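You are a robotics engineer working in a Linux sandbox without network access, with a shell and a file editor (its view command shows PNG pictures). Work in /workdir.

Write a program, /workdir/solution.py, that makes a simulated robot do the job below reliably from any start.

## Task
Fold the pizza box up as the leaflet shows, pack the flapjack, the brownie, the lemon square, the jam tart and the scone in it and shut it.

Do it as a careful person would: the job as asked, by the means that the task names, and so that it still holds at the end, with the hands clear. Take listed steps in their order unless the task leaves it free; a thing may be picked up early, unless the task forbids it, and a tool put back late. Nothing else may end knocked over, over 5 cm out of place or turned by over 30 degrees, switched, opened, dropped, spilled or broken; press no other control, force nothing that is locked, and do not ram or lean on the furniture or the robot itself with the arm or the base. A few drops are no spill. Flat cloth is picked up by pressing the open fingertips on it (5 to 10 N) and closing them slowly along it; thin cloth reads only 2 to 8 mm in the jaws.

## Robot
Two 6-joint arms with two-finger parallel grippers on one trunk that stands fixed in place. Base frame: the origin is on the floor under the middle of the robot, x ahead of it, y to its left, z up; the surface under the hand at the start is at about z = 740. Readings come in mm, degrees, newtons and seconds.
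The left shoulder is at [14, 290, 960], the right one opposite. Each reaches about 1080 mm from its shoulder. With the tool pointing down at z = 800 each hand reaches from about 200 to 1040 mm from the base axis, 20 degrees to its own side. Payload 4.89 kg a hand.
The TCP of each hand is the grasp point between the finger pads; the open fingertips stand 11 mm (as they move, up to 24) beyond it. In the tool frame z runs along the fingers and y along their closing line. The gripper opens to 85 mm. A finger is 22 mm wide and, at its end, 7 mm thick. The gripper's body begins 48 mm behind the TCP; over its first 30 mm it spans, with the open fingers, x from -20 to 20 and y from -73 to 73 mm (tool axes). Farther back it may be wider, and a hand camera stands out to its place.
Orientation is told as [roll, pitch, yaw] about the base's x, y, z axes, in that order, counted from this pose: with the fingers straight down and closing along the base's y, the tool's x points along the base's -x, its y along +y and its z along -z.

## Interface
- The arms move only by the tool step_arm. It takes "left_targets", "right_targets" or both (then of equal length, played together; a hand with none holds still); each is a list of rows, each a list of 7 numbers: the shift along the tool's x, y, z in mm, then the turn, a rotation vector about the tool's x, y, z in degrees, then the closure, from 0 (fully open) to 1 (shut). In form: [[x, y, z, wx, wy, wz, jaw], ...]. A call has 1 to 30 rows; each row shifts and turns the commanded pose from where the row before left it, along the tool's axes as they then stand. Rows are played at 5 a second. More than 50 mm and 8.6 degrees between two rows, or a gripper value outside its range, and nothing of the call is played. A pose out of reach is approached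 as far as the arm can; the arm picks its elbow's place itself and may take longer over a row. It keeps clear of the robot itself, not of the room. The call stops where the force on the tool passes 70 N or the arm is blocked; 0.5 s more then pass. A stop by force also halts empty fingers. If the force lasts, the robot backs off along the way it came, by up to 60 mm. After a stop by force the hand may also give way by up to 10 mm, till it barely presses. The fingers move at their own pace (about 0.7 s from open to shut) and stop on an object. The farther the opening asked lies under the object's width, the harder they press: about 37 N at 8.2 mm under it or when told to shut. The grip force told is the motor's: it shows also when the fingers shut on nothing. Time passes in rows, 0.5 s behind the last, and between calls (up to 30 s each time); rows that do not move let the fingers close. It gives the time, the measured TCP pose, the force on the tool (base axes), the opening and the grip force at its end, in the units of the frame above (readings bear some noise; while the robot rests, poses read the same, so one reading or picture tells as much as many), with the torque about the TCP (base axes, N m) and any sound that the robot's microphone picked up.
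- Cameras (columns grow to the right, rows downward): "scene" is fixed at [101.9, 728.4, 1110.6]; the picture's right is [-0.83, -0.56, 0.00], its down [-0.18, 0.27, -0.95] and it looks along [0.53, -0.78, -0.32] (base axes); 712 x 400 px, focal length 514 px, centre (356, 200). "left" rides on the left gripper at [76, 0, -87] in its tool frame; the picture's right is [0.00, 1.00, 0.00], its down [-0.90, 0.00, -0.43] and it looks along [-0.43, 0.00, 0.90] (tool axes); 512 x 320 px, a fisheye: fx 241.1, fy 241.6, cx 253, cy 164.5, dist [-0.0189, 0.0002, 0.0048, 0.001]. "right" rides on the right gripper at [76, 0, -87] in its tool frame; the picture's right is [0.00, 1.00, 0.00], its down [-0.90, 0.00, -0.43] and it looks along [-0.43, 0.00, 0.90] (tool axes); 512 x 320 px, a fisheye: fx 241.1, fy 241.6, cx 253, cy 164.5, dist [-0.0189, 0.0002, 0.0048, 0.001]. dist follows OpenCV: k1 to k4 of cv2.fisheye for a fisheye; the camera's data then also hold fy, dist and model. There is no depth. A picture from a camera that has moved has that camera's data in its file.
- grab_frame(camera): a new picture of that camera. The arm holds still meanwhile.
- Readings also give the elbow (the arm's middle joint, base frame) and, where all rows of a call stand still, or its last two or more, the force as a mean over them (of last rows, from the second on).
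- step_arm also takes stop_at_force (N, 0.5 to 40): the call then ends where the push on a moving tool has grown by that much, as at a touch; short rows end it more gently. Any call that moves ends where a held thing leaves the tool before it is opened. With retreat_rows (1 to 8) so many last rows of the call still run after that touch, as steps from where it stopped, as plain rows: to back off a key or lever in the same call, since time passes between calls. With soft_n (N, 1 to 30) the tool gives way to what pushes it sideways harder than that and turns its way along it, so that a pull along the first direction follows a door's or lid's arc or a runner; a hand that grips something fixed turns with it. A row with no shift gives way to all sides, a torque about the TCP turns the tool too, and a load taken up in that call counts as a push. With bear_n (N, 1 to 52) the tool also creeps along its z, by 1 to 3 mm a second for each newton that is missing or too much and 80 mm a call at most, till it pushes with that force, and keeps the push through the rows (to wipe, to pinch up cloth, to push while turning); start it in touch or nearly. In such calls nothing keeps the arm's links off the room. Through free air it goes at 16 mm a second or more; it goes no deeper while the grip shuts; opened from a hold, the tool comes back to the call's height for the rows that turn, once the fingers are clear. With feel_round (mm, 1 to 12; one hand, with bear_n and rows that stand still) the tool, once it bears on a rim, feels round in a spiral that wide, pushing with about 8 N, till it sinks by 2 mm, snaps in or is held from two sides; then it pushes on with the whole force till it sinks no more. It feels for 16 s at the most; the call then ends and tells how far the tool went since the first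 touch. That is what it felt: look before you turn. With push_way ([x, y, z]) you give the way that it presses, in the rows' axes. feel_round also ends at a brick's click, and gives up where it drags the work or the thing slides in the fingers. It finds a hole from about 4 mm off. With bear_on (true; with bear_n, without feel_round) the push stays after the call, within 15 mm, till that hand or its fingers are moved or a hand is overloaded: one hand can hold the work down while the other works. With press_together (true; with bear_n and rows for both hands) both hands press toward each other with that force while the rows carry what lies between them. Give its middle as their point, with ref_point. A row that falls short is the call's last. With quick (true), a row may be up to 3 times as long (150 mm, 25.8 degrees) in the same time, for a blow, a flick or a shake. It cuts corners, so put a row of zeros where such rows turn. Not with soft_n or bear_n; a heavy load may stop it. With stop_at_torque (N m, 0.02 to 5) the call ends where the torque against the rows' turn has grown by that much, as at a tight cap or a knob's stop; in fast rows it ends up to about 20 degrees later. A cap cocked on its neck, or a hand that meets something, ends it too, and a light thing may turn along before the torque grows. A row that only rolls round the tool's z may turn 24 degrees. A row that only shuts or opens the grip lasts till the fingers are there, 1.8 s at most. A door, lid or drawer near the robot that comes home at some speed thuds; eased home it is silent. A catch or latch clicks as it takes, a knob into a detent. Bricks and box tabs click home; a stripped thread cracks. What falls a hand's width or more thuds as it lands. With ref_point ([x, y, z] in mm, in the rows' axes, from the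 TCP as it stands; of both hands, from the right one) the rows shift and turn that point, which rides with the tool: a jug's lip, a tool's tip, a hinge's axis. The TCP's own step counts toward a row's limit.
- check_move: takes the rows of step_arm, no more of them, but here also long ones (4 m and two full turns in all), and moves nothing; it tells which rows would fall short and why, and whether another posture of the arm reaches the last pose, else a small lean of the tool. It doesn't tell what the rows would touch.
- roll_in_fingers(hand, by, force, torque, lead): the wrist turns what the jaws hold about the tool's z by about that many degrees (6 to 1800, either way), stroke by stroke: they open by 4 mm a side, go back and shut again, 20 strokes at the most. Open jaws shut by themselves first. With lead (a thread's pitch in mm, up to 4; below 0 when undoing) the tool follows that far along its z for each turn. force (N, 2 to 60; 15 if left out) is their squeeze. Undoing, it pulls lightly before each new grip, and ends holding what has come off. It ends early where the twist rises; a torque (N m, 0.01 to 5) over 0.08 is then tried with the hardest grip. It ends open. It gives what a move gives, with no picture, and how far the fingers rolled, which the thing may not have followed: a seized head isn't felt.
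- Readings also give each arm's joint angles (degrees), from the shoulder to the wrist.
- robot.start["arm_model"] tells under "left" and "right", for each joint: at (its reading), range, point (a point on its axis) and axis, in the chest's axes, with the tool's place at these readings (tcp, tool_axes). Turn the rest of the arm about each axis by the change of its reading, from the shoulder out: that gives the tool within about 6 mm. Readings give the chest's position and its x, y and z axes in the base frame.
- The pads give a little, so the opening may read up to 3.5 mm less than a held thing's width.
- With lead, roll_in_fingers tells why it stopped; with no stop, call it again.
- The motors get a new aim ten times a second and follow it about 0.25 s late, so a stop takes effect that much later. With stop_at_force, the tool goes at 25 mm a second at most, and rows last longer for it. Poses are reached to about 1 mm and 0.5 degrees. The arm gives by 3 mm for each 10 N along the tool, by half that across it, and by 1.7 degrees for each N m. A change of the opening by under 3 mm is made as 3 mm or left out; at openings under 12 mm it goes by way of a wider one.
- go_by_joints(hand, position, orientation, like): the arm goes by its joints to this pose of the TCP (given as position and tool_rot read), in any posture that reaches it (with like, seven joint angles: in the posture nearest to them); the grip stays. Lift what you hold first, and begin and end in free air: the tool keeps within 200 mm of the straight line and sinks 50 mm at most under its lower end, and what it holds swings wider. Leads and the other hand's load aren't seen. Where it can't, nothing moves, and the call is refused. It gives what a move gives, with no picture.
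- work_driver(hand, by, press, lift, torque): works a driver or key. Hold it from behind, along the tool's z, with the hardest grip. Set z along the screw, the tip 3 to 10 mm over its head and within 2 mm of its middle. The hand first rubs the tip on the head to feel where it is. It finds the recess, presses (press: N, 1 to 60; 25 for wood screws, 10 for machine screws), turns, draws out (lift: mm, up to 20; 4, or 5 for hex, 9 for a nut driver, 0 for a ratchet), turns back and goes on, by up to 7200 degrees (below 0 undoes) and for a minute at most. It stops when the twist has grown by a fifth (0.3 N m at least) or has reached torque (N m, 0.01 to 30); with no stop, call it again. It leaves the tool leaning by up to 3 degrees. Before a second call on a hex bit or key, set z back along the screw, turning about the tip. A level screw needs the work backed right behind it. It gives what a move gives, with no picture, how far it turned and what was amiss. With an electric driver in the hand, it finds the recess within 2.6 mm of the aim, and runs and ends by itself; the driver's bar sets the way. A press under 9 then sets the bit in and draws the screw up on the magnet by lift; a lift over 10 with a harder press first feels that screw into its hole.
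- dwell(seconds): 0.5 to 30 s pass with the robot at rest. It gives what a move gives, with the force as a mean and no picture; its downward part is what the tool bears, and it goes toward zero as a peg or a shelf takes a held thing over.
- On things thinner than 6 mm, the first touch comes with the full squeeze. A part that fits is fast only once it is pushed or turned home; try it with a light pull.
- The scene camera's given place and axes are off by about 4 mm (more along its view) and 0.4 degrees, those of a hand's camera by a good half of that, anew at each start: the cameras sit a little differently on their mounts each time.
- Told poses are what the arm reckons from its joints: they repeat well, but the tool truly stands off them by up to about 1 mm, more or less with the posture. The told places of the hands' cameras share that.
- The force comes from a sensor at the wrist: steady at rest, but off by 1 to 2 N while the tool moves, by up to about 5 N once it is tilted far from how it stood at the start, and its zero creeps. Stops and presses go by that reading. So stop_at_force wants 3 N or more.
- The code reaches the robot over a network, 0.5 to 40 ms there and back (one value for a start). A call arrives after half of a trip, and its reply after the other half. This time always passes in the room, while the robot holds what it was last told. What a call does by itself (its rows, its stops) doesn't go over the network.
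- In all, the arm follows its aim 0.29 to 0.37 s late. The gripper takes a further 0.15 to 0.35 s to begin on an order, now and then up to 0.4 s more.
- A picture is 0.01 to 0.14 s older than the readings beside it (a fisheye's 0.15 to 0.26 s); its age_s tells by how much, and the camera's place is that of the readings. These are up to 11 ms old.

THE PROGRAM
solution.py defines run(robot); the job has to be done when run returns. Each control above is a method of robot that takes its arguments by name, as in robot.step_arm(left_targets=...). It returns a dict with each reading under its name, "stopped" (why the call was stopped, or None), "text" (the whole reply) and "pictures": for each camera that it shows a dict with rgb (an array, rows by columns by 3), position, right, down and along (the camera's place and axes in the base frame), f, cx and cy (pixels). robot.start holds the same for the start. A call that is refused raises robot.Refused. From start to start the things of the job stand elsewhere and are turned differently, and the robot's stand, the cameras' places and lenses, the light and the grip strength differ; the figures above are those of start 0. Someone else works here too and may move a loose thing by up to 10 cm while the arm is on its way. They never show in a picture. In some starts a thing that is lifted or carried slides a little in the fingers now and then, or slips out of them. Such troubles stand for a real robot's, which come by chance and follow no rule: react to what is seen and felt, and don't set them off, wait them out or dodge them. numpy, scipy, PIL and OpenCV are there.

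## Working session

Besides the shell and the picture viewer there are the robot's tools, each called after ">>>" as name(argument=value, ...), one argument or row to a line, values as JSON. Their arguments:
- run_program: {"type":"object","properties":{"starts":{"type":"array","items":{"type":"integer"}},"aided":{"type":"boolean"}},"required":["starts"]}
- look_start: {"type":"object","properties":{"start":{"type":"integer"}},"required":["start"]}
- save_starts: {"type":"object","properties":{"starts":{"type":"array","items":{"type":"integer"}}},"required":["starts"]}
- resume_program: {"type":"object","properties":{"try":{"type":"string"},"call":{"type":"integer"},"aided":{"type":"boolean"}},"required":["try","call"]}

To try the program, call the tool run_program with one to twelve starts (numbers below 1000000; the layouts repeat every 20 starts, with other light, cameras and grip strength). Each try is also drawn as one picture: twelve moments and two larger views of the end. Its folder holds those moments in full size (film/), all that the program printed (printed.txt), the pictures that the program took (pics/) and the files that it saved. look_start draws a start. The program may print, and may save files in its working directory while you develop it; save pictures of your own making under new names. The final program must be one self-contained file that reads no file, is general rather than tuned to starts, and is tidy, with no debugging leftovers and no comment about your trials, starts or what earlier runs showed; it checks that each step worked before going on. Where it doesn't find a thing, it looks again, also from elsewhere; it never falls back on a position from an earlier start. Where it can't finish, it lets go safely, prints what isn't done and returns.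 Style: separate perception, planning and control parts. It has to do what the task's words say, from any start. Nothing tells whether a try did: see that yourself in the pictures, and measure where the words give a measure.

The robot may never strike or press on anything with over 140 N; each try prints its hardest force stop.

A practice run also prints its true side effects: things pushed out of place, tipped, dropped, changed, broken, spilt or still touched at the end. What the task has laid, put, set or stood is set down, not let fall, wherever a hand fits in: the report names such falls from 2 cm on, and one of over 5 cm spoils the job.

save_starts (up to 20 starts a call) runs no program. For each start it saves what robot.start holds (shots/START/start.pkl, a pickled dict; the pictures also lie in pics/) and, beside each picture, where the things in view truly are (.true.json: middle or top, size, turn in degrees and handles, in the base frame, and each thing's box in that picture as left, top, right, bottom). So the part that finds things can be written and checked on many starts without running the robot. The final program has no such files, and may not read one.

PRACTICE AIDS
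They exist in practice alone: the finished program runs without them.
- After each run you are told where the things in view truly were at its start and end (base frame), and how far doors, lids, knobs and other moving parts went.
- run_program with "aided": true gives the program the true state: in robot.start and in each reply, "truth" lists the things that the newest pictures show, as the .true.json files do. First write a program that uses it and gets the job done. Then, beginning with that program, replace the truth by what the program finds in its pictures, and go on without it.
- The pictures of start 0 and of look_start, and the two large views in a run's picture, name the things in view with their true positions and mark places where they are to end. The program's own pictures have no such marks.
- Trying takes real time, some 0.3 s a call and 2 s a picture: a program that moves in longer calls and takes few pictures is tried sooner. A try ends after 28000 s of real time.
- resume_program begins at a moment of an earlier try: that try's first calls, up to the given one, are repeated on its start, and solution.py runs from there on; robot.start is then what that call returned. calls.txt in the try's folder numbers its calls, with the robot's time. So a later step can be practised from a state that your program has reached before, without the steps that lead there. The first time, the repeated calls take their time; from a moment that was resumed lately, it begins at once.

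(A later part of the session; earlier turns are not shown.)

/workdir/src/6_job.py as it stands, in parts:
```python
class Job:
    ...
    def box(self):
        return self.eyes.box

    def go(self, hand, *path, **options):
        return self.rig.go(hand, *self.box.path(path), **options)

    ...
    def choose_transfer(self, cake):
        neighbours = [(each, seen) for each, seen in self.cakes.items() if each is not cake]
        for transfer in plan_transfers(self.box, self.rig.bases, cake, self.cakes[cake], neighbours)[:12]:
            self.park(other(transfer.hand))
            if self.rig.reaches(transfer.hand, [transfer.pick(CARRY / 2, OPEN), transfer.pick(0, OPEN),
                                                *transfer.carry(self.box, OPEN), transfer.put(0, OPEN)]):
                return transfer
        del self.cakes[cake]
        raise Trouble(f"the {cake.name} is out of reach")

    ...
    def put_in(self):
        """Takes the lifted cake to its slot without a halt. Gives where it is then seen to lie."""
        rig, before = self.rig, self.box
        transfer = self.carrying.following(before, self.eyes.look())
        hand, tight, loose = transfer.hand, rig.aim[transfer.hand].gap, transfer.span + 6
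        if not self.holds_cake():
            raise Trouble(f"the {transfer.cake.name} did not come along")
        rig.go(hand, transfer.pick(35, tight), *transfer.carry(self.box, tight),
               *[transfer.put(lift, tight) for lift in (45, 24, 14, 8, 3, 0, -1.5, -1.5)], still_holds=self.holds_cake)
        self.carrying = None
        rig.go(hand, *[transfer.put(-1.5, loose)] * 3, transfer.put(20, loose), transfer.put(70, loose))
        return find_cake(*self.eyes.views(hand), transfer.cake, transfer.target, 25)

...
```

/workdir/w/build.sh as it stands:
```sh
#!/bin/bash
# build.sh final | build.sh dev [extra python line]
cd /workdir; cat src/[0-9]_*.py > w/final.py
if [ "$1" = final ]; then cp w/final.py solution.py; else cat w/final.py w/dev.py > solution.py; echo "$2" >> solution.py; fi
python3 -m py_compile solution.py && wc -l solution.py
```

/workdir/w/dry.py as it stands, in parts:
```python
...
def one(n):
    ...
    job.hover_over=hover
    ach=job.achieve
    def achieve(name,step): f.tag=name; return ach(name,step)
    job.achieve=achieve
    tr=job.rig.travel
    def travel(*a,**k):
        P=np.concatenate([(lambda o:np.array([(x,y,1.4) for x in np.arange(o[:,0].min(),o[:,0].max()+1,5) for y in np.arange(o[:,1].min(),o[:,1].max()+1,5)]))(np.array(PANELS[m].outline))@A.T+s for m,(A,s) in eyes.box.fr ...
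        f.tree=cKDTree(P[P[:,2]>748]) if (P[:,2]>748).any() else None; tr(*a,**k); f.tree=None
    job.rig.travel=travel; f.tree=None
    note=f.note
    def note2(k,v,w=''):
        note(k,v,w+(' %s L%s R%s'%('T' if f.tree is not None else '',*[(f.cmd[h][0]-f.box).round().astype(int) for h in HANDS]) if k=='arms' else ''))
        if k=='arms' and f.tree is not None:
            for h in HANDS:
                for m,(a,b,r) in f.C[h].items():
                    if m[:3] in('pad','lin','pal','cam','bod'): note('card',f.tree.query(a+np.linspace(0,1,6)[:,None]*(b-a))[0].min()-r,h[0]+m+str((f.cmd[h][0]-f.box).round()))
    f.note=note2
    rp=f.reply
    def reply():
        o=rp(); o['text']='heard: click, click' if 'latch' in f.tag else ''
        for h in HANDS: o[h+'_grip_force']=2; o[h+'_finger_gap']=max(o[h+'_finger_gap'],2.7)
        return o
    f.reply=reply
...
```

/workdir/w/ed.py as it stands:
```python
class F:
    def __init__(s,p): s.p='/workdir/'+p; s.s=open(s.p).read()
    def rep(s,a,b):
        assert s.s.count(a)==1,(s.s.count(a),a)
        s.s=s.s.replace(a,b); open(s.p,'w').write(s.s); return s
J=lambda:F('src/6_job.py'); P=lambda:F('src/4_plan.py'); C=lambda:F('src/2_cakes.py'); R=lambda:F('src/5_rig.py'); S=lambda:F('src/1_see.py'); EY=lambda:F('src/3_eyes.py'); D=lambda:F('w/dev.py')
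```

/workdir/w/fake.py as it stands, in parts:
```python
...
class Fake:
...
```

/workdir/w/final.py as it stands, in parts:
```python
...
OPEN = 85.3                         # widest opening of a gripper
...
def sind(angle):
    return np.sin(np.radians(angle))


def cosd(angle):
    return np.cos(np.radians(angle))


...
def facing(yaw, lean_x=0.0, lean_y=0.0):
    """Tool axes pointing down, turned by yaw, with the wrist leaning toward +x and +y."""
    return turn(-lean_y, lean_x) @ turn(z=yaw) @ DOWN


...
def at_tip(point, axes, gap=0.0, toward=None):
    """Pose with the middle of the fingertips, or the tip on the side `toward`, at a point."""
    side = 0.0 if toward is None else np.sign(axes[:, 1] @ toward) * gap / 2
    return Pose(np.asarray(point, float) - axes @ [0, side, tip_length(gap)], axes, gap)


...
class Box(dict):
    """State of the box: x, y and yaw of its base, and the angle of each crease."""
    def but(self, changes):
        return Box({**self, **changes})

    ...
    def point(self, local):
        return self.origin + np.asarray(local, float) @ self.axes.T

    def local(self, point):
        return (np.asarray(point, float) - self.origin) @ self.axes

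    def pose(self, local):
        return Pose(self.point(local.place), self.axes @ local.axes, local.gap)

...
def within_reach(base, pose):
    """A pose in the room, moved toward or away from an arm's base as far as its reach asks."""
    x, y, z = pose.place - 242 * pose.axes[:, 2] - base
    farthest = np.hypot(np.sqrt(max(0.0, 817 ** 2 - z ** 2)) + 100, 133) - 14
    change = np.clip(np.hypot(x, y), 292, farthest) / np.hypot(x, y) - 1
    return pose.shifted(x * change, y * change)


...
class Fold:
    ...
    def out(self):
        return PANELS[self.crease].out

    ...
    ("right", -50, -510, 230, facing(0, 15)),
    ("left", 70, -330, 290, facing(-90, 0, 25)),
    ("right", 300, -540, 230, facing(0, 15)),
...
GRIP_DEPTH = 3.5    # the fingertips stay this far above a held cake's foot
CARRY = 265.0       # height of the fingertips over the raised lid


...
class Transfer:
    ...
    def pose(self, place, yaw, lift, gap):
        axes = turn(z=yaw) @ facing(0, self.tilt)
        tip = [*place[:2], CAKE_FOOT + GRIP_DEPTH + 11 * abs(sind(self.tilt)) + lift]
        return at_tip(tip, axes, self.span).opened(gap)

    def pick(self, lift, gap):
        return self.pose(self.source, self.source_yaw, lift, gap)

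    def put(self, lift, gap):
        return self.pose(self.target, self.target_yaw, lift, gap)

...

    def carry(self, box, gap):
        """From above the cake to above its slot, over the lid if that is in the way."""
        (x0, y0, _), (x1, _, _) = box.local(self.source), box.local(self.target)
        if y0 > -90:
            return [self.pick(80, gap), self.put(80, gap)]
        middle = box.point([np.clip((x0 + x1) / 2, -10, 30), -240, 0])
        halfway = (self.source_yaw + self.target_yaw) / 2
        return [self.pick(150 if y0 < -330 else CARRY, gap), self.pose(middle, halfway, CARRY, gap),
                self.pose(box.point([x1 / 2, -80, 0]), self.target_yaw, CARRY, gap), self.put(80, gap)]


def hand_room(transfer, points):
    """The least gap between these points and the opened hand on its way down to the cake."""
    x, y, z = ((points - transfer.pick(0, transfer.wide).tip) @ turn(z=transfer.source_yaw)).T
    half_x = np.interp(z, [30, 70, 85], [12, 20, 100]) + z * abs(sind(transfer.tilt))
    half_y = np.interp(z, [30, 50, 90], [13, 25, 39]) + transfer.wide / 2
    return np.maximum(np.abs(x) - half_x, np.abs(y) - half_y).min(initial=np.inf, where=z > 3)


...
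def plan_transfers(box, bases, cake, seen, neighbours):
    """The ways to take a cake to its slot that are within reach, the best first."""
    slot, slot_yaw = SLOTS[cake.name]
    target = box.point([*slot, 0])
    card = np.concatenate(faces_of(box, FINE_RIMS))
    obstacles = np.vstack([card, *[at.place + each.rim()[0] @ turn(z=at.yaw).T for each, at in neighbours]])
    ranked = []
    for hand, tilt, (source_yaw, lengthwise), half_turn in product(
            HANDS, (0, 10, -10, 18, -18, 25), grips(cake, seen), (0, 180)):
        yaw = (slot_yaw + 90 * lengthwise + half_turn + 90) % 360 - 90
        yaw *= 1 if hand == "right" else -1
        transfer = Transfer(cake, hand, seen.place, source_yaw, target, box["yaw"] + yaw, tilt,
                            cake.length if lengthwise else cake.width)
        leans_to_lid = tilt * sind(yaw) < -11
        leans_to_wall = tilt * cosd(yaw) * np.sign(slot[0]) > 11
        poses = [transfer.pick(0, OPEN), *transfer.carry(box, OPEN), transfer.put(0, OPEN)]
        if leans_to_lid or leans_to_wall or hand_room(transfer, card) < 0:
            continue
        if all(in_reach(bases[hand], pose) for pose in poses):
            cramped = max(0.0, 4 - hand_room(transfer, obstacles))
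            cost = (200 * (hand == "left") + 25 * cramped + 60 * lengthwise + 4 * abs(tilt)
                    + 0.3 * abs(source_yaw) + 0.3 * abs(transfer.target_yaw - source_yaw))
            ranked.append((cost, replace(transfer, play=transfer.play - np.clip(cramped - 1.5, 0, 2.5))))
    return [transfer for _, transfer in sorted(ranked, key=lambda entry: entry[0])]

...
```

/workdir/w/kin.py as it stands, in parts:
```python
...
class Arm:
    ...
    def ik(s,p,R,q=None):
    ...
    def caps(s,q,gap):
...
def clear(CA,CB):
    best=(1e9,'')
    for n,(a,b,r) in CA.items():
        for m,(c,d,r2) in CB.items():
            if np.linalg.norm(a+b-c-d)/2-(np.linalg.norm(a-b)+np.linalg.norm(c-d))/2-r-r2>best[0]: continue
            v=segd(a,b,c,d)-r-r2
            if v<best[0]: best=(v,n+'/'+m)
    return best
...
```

```bash
cd /workdir/w; python3 - <<'E'
from ed import *
s=P().s; a=s.index('    def carry(self, box, gap):'); b=s.index('def hand_room')
P().rep(s[a:b],'''    def carry(self, box, gap):
        """From above the cake to above its slot.

        A cake could slip out, so it goes low over the table, round the lid and in over the near side.
        """
        (x0, y0, _), (x1, y1, _) = box.local(self.source), box.local(self.target)
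        lane = -172 - 14 * abs(sind(self.target_yaw)) - 145 * max(0.0, sind(self.tilt) * cosd(self.target_yaw))
        if y0 < -200:
            way = [(lane, -280, LOW), (lane, y1 - 60, LOW), (lane, y1, OVER_WALL)]
        elif x0 < -110:
            way = [(lane, y1, OVER_WALL)]
        else:
            way = [(x0, y0, OVER_WALL), (x0, y1, OVER_WALL)]
        return [self.pick(LOW, gap), *[self.pose(box.point([x, y, 0]), self.target_yaw, lift, gap)
                                       for x, y, lift in (*way, (x1, y1, OVER_WALL))]]


''').rep('''CARRY = 265.0       # height of the fingertips over the raised lid
''','''LOW = 35.0          # how far a cake is lifted to clear the others ...
OVER_WALL = 62.0    # ... and to clear the box's walls
OVER_LID = 265.0    # height of the fingertips as a hand crosses the raised lid
''').rep('''    ("left", 70, -330, 290, facing(-90, 0, 25)),''','''    ("right", -130, -150, 260, facing(0, 15)),
    ("left", 70, -330, 290, facing(-90, 0, 25)),''').rep("HANDS, (0, 10, -10, 18, -18, 25), grips","HANDS, (0, 10, -10, 18, -18, 25), grips")
j=J(); j.s=j.s.replace('transfer.pick(CARRY / 2, OPEN)','transfer.pick(130, OPEN)').replace('CARRY','OVER_LID'); open(j.p,'w').write(j.s)
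J().rep('''        rig.go(hand, transfer.pick(35, tight), *transfer.carry(self.box, tight),
               *[transfer.put(lift, tight) for lift in (45, 24, 14, 8, 3, 0, -1.5, -1.5)], still_holds=self.holds_cake)
''','''        descent = [transfer.put(lift, tight) for lift in (56, 40, 24, 14, 8, 3, 0, -1.5, -1.5)]
        rig.go(hand, *transfer.carry(self.box, tight), *descent, still_holds=self.holds_cake)
''')
F('w/dry.py').rep("""    job.rig.travel=travel; f.tree=None
""","""    job.rig.travel=travel; f.tree=None
    pi=job.put_in
    def put_in():
        nonlocal tr
        keep=tr; r=[]; tr=lambda:r.append(pi()); travel(); tr=keep; return r[0]
    job.put_in=put_in
""")
E
grep -n "CARRY" ../src/*; ./build.sh dev; OMP_NUM_THREADS=1 python3 dry.py | cut -c1-200 | grep -v "^fold\|^crease\|^turn"; ALL=1 OMP_NUM_THREADS=1 python3 dry.py 0 1 4 9 18 | cut -c1-200 | grep "^pack"
```

```text
1753 solution.py
3 529 r75/91/0 p6 r-9/1/0 p6 r-3/1/0 p6 r3/1/0 p6 r-6/1/0 p6 
4 519 r-89/-89/0 p6 r7/1/0 p6 r13/1/0 p6 r4/1/0 p6 r-5/1/0 p6 
5 526 r44/91/0 p6 r-40/1/0 p6 r-34/1/0 p6 r2/1/0 p6 r-7/1/0 p6 
9 526 r39/91/0 p6 r45/1/0 p6 r-39/1/0 p6 r-3/1/0 p6 r3/1/10 p6 
10 516 r73/91/0 p6 r-11/1/0 p6 r-5/1/10 p6 r1/1/0 p6 r-8/1/10 p6 
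11 515 r86/91/0 p6 r2/1/10 p6 r8/1/0 p6 r-1/1/0 p6 r5/1/0 p6 
15 519 r80/91/0 p6 r-4/1/0 p6 r2/1/0 p6 r-7/1/0 p6 r-1/1/0 p6 
16 514 r88/91/0 p6 r4/1/0 p6 r10/1/0 p6 r1/1/0 p6 r7/1/0 p6 
17 514 r-78/-89/0 p6 r18/1/-10 p6 r24/1/0 p6 r0/1/0 p6 r6/1/0 p6 
0 512 r26/91/0 p6 r32/1/0 p6 r38/1/0 p6 r-1/1/0 p6 r5/1/0 p6 
1 526 r-45/-89/0 p6 r-39/1/0 p6 r-33/1/0 p6 r3/1/0 p6 r-6/1/0 p6 
2 523 r-30/-89/0 p6 r-24/1/0 p6 r-18/1/0 p6 r3/1/0 p6 r-6/1/0 p6 
6 527 r-88/-89/0 p6 r8/1/0 p6 r14/1/0 p6 r5/1/0 p6 r-4/1/0 p6 
7 514 r-14/-89/0 p6 r-8/1/0 p6 r-2/1/0 p6 r4/1/0 p6 r-5/1/0 p6 
8 513 r24/91/0 p6 r30/1/0 p6 r36/1/0 p6 r-3/1/0 p6 r3/1/0 p6 
12 516 r-2/-89/0 p6 r4/1/0 p6 r10/1/0 p6 r1/1/0 p6 r7/1/0 p6 
13 530 r-85/-89/0 p6 r11/1/0 p6 r17/1/0 p6 r-7/1/0 p6 r-1/1/0 p6 
14 513 r21/91/0 p6 r27/1/0 p6 r33/1/0 p6 r-6/1/0 p6 r0/1/0 p6 
18 526 r-7/-89/0 p6 r-1/1/0 p6 r5/1/0 p6 r-4/1/0 p6 r2/1/0 p6 
19 524 r-22/-89/0 p6 r-16/1/0 p6 r-10/1/0 p6 r-4/1/0 p6 r2/1/0 p6 
lift the front wall | arms 38 palm/palm  L[ 1 93 86] R[  4 -28  14] s0
roll the front wall over and latch it | arms 21 body/link-1  L[-20  88  36] R[58 72 87] s18
raise the back wall | arms 27 w2/w3  L[ 3 22 15] R[   0 -200  184] s1 | card 2 lbody[ 3. 22. 15.] s0
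pack the flapjack | leaflet 2 palm s12 | arms 16 sh/body T L[ 21 292 240] R[-181 -104   91] s1
pack the brownie | arms -33 sh/cam T L[ 21 292 240] R[-168  -72   90] s1 | card 4 rlink1[49. 32. 27.] s0
pack the lemon square | arms -33 sh/cam T L[ 21 292 240] R[-168  -72   91] s1 | card 4 rlink1[-44.  30.  27.] s17
pack the jam tart | arms 11 sh/cam T L[ 21 292 240] R[-169  -36   90] s12 | card 2 rlink-1[  52. -132.   27.] s9
pack the scone | arms 11 sh/cam T L[ 21 292 240] R[-169  -36   90] s12 | card 1 rlink-1[-43. -34.  27.] s4
tuck the wings in | card -8 rlink1[-70. -46. 156.] s7
press the lid shut | card -0 lpad1[  4. -54. 118.] s9
push the box to where both hands can work on it | card 2 lbody[ 3. 22. 15.] s18
pack the flapjack | arms 16 sh/body T L[ 21 292 240] R[-181 -104   91] s1
pack the brownie | arms -33 sh/cam T L[ 21 292 240] R[-168  -72   90] s1 | card 4 rlink1[49. 32. 27.] s0
pack the lemon square | arms -33 sh/cam T L[ 21 292 240] R[-168  -72   91] s1 | card 4 rlink1[-44.  30.  27.] s0
pack the jam tart | arms 14 sh/cam T L[ 21 292 240] R[-167 -136   90] s1 | card 2 rlink-1[  52. -132.   27.] s9
pack the scone | arms 14 sh/cam T L[ 21 292 240] R[-167 -136   90] s1 | card 1 rlink-1[-43. -34.  27.] s4
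```

```bash
cd /workdir/w; cat > a4.py <<'E'
from fake import *
ns={}; exec(open('/workdir/w/final.py').read(),ns); globals().update({k:v for k,v in ns.items() if k not in('Rot','np')})
def ikto(A,p0,R0_,pose,q):
    r=Rot.from_matrix(R0_.T@pose.axes).as_rotvec(); n=16
    for t in np.arange(1,n+1)/n: q,e=A.ik(p0+(pose.place-p0)*t,R0_@Rot.from_rotvec(r*t).as_matrix(),q)
    return q,e
for park in ([20,290,230],[20,170,230],[60,200,230],[100,160,260],[20,400,230]):
  print(park)
  for n in (1,9,12,19):
    f=Fake(n); b=f.box; blank=Box({'x':b[0],'y':b[1],'yaw':0.}); box=blank.but({'x':b[0]+7,'y':max(200,b[1]-100) if b[1]>265 else b[1]+3,'yaw':2})
    A=f.arm['left']; q,e=ikto(A,*f.cmd['left'],within_reach(A.P[0],blank.pose(at_tip(park,facing(0,15),OPEN))),A.q); C=A.caps(q,85)[0]
    A=f.arm['right']; out=[]
    for x,y,yaw in ((-172,-45,0),(-172,-35,0),(-186,-5,90),(-186,-5,-90),(47,29,0),(-47,29,0)):
        q2,e=ikto(A,*f.cmd['right'],box.pose(at_tip([x,y,69],facing(yaw),40)),A.q); out.append('%.0f %s'%clear(C,A.caps(q2,40)[0]))
    print('  ',n,C['sh'][0].round(),C['sh'][1].round(),out)
E
python3 a4.py
```

```text
[20, 290, 230]
   1 [ 84. 391. 960.] [162. 299. 960.] ['29 sh/cam', '20 sh/cam', '22 sh/body', '19 sh/cam', '177 sh/cam', '85 sh/cam']
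   9 [ 84. 391. 960.] [160. 298. 960.] ['62 sh/palm', '55 sh/palm', '24 sh/body', '-17 sh/cam', '139 sh/cam', '56 sh/cam']
   12 [ 79. 387. 960.] [140. 284. 960.] ['25 sh/cam', '17 sh/cam', '34 sh/body', '34 sh/body', '137 palm/w2', '104 sh/cam']
   19 [ 83. 389. 960.] [154. 293. 960.] ['57 sh/cam', '50 sh/cam', '67 sh/palm', '67 sh/palm', '233 sh/cam', '140 sh/cam']
[20, 170, 230]
   1 [ 78. 387. 960.] [135. 281. 960.] ['28 sh/cam', '20 sh/cam', '38 sh/palm', '38 sh/palm', '120 palm/w2', '110 sh/cam']
   9 [ 76. 386. 960.] [127. 277. 960.] ['51 sh/cam', '41 sh/cam', '27 sh/body', '6 sh/cam', '120 palm/w2', '76 sh/cam']
   12 [ 71. 383. 960.] [105. 268. 960.] ['39 sh/cam', '34 sh/cam', '58 sh/palm', '58 sh/palm', '22 palm/w3', '51 palm/w2']
   19 [ 76. 386. 960.] [128. 277. 960.] ['68 sh/cam', '63 sh/cam', '84 sh/palm', '84 sh/palm', '120 palm/w2', '136 palm/w2']
[60, 200, 230]
   1 [ 78. 387. 960.] [137. 282. 960.] ['27 sh/cam', '20 sh/cam', '37 sh/palm', '37 sh/palm', '149 palm/w2', '108 sh/cam']
   9 [ 77. 386. 960.] [131. 279. 960.] ['52 sh/cam', '42 sh/cam', '25 sh/body', '3 sh/cam', '149 palm/w2', '74 sh/cam']
   12 [ 72. 384. 960.] [110. 270. 960.] ['36 sh/cam', '30 sh/cam', '54 sh/palm', '54 sh/palm', '50 palm/w2', '99 palm/w2']
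   19 [ 77. 386. 960.] [131. 279. 960.] ['66 sh/cam', '61 sh/cam', '82 sh/palm', '82 sh/palm', '150 palm/w2', '163 sh/cam']
[100, 160, 260]
   1 [ 75. 385. 960.] [122. 275. 960.] ['32 sh/cam', '25 sh/cam', '46 sh/palm', '46 sh/palm', '116 palm/w2', '122 sh/cam']
   9 [ 73. 384. 960.] [114. 272. 960.] ['49 sh/cam', '40 sh/cam', '33 sh/body', '18 sh/cam', '116 palm/w2', '87 sh/cam']
   12 [ 69. 383. 960.] [ 96. 266. 960.] ['46 sh/cam', '41 sh/cam', '65 sh/palm', '65 sh/palm', '26 palm/w2', '95 cam/w2']
   19 [ 74. 385. 960.] [117. 273. 960.] ['75 sh/cam', '70 sh/cam', '90 upper/w3', '90 upper/w3', '116 palm/w2', '168 palm/w2']
[20, 400, 230]
   1 [ 88. 395. 960.] [178. 315. 960.] ['39 sh/cam', '30 sh/cam', '18 sh/body', '4 sh/cam', '162 sh/cam', '72 sh/cam']
   9 [ 89. 395. 960.] [179. 316. 960.] ['69 sh/palm', '61 sh/palm', '34 sh/body', '-18 sh/cam', '128 sh/cam', '52 sh/cam']
   12 [ 85. 391. 960.] [164. 300. 960.] ['27 sh/cam', '18 sh/cam', '19 sh/body', '17 sh/cam', '175 sh/cam', '83 sh/cam']
   19 [ 87. 393. 960.] [171. 308. 960.] ['57 sh/cam', '49 sh/cam', '60 sh/palm', '59 sh/cam', '217 sh/cam', '125 sh/cam']
```

```bash
cd /workdir/w; python3 - <<'E'
from ed import *
s=P().s; a=s.index('    def carry(self, box, gap):'); b=s.index('def hand_room')
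P().rep(s[a:b],'''    def carry(self, box, gap):
        """From just above the cake to just above its slot.

        A cake could slip out, so it goes low over the table, round the lid and in over the near side.
        """
        (x0, y0, _), (x1, y1, _) = box.local(self.source), box.local(self.target)
        if y0 < -200:
            way = [(-172, -280, LOW), (-172, -140, LOW), (-172, -90, OVER_WALL), (-120, -40, OVER_WALL)]
        else:
            way = [(x0, y0, OVER_WALL), (x0, max(y0, -40), OVER_WALL)]
        way += [(x1, y1, lift) for lift in (OVER_WALL, OVER_WALL - 6, LOW)]
        upright = replace(self, tilt=0)
        return [self.pick(LOW, gap), *[upright.pose(box.point([x, y, 0]), box["yaw"], lift, gap) for x, y, lift in way],
                self.put(LOW, gap)]


''')
J().rep("(56, 40, 24, 14, 8, 3, 0, -1.5, -1.5)","(24, 14, 8, 3, 0, -1.5, -1.5)")
E
./build.sh dev; OMP_NUM_THREADS=1 python3 dry.py | cut -c1-200 | grep -v "^fold\|^crease\|^turn"
```

```text
1752 solution.py
3 532 r75/91/0 p6 r-9/1/0 p6 r-3/1/0 p6 r3/1/0 p6 r-6/1/0 p6 
4 521 r-89/-89/0 p6 r7/1/0 p6 r13/1/0 p6 r4/1/0 p6 r-5/1/0 p6 
5 529 r44/91/0 p6 r-40/1/0 p6 r-34/1/0 p6 r2/1/0 p6 r-7/1/0 p6 
6 530 r-88/-89/0 p6 r8/1/0 p6 r14/1/0 p6 r5/1/0 p6 r-4/1/0 p6 
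7 516 r-14/-89/0 p6 r-8/1/0 p6 r-2/1/0 p6 r4/1/0 p6 r-5/1/0 p6 
8 515 r24/91/0 p6 r30/1/0 p6 r36/1/0 p6 r-3/1/0 p6 r3/1/0 p6 
12 518 r-2/-89/0 p6 r4/1/0 p6 r10/1/0 p6 r1/1/0 p6 r7/1/0 p6 
13 532 r-85/-89/0 p6 r11/1/0 p6 r17/1/0 p6 r-7/1/0 p6 r-1/1/0 p6 
14 516 r21/91/0 p6 r27/1/0 p6 r33/1/0 p6 r-6/1/0 p6 r0/1/0 p6 
18 528 r-7/-89/0 p6 r-1/1/0 p6 r5/1/0 p6 r-4/1/0 p6 r2/1/0 p6 
19 526 r-22/-89/0 p6 r-16/1/0 p6 r-10/1/0 p6 r-4/1/0 p6 r2/1/0 p6 
0 515 r26/91/0 p6 r32/1/0 p6 r38/1/0 p6 r-1/1/0 p6 r5/1/0 p6 
1 529 r-45/-89/0 p6 r-39/1/0 p6 r-33/1/0 p6 r3/1/0 p6 r-6/1/0 p6 
2 526 r-30/-89/0 p6 r-24/1/0 p6 r-18/1/0 p6 r3/1/0 p6 r-6/1/0 p6 
9 529 r39/91/0 p6 r45/1/0 p6 r-39/1/0 p6 r-3/1/0 p6 r3/1/10 p6 
10 519 r73/91/0 p6 r-11/1/0 p6 r-5/1/10 p6 r1/1/0 p6 r-8/1/10 p6 
11 518 r86/91/0 p6 r2/1/10 p6 r8/1/0 p6 r-1/1/0 p6 r5/1/0 p6 
15 522 r80/91/0 p6 r-4/1/0 p6 r2/1/0 p6 r-7/1/0 p6 r-1/1/0 p6 
16 518 r88/91/0 p6 r4/1/0 p6 r10/1/0 p6 r1/1/0 p6 r7/1/0 p6 
17 522 r-78/-89/0 p6 l18/1/0 p6 r24/1/0 p6 r0/1/0 p6 r6/1/0 p6 
lift the front wall | arms 38 palm/palm  L[ 1 93 86] R[  4 -28  14] s0
roll the front wall over and latch it | arms 21 body/link-1  L[-20  88  36] R[58 72 87] s18
raise the back wall | arms 27 w2/w3  L[ 3 22 15] R[   0 -200  184] s1 | card 2 lbody[ 3. 22. 15.] s0
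pack the flapjack | leaflet 2 palm s12
pack the brownie | card 4 llink1[49. 32. 27.] s17
pack the lemon square | card 4 rlink1[-44.  30.  27.] s17
pack the jam tart | card 2 rlink-1[  52. -132.   27.] s9
pack the scone | card 1 rlink-1[-43. -34.  27.] s4
tuck the wings in | card -8 rlink1[-70. -46. 156.] s7
press the lid shut | card -0 lpad1[  4. -54. 118.] s9
push the box to where both hands can work on it | card 2 lbody[ 3. 22. 15.] s18
```

```bash
cd /workdir; ls; wc -l src/*.py; cat w/build.sh
```

```text
__pycache__
pics
runs
shots
solution.py
src
start0
w
  173 src/0_head.py
  257 src/1_see.py
  132 src/2_cakes.py
   60 src/3_eyes.py
  381 src/4_plan.py
  136 src/5_rig.py
  500 src/6_job.py
 1639 total
#!/bin/bash
# build.sh final | build.sh dev [extra python line]
cd /workdir; cat src/[0-9]_*.py > w/final.py
if [ "$1" = final ]; then cp w/final.py solution.py; else cat w/final.py w/dev.py > solution.py; echo "$2" >> solution.py; fi
python3 -m py_compile solution.py && wc -l solution.py
```

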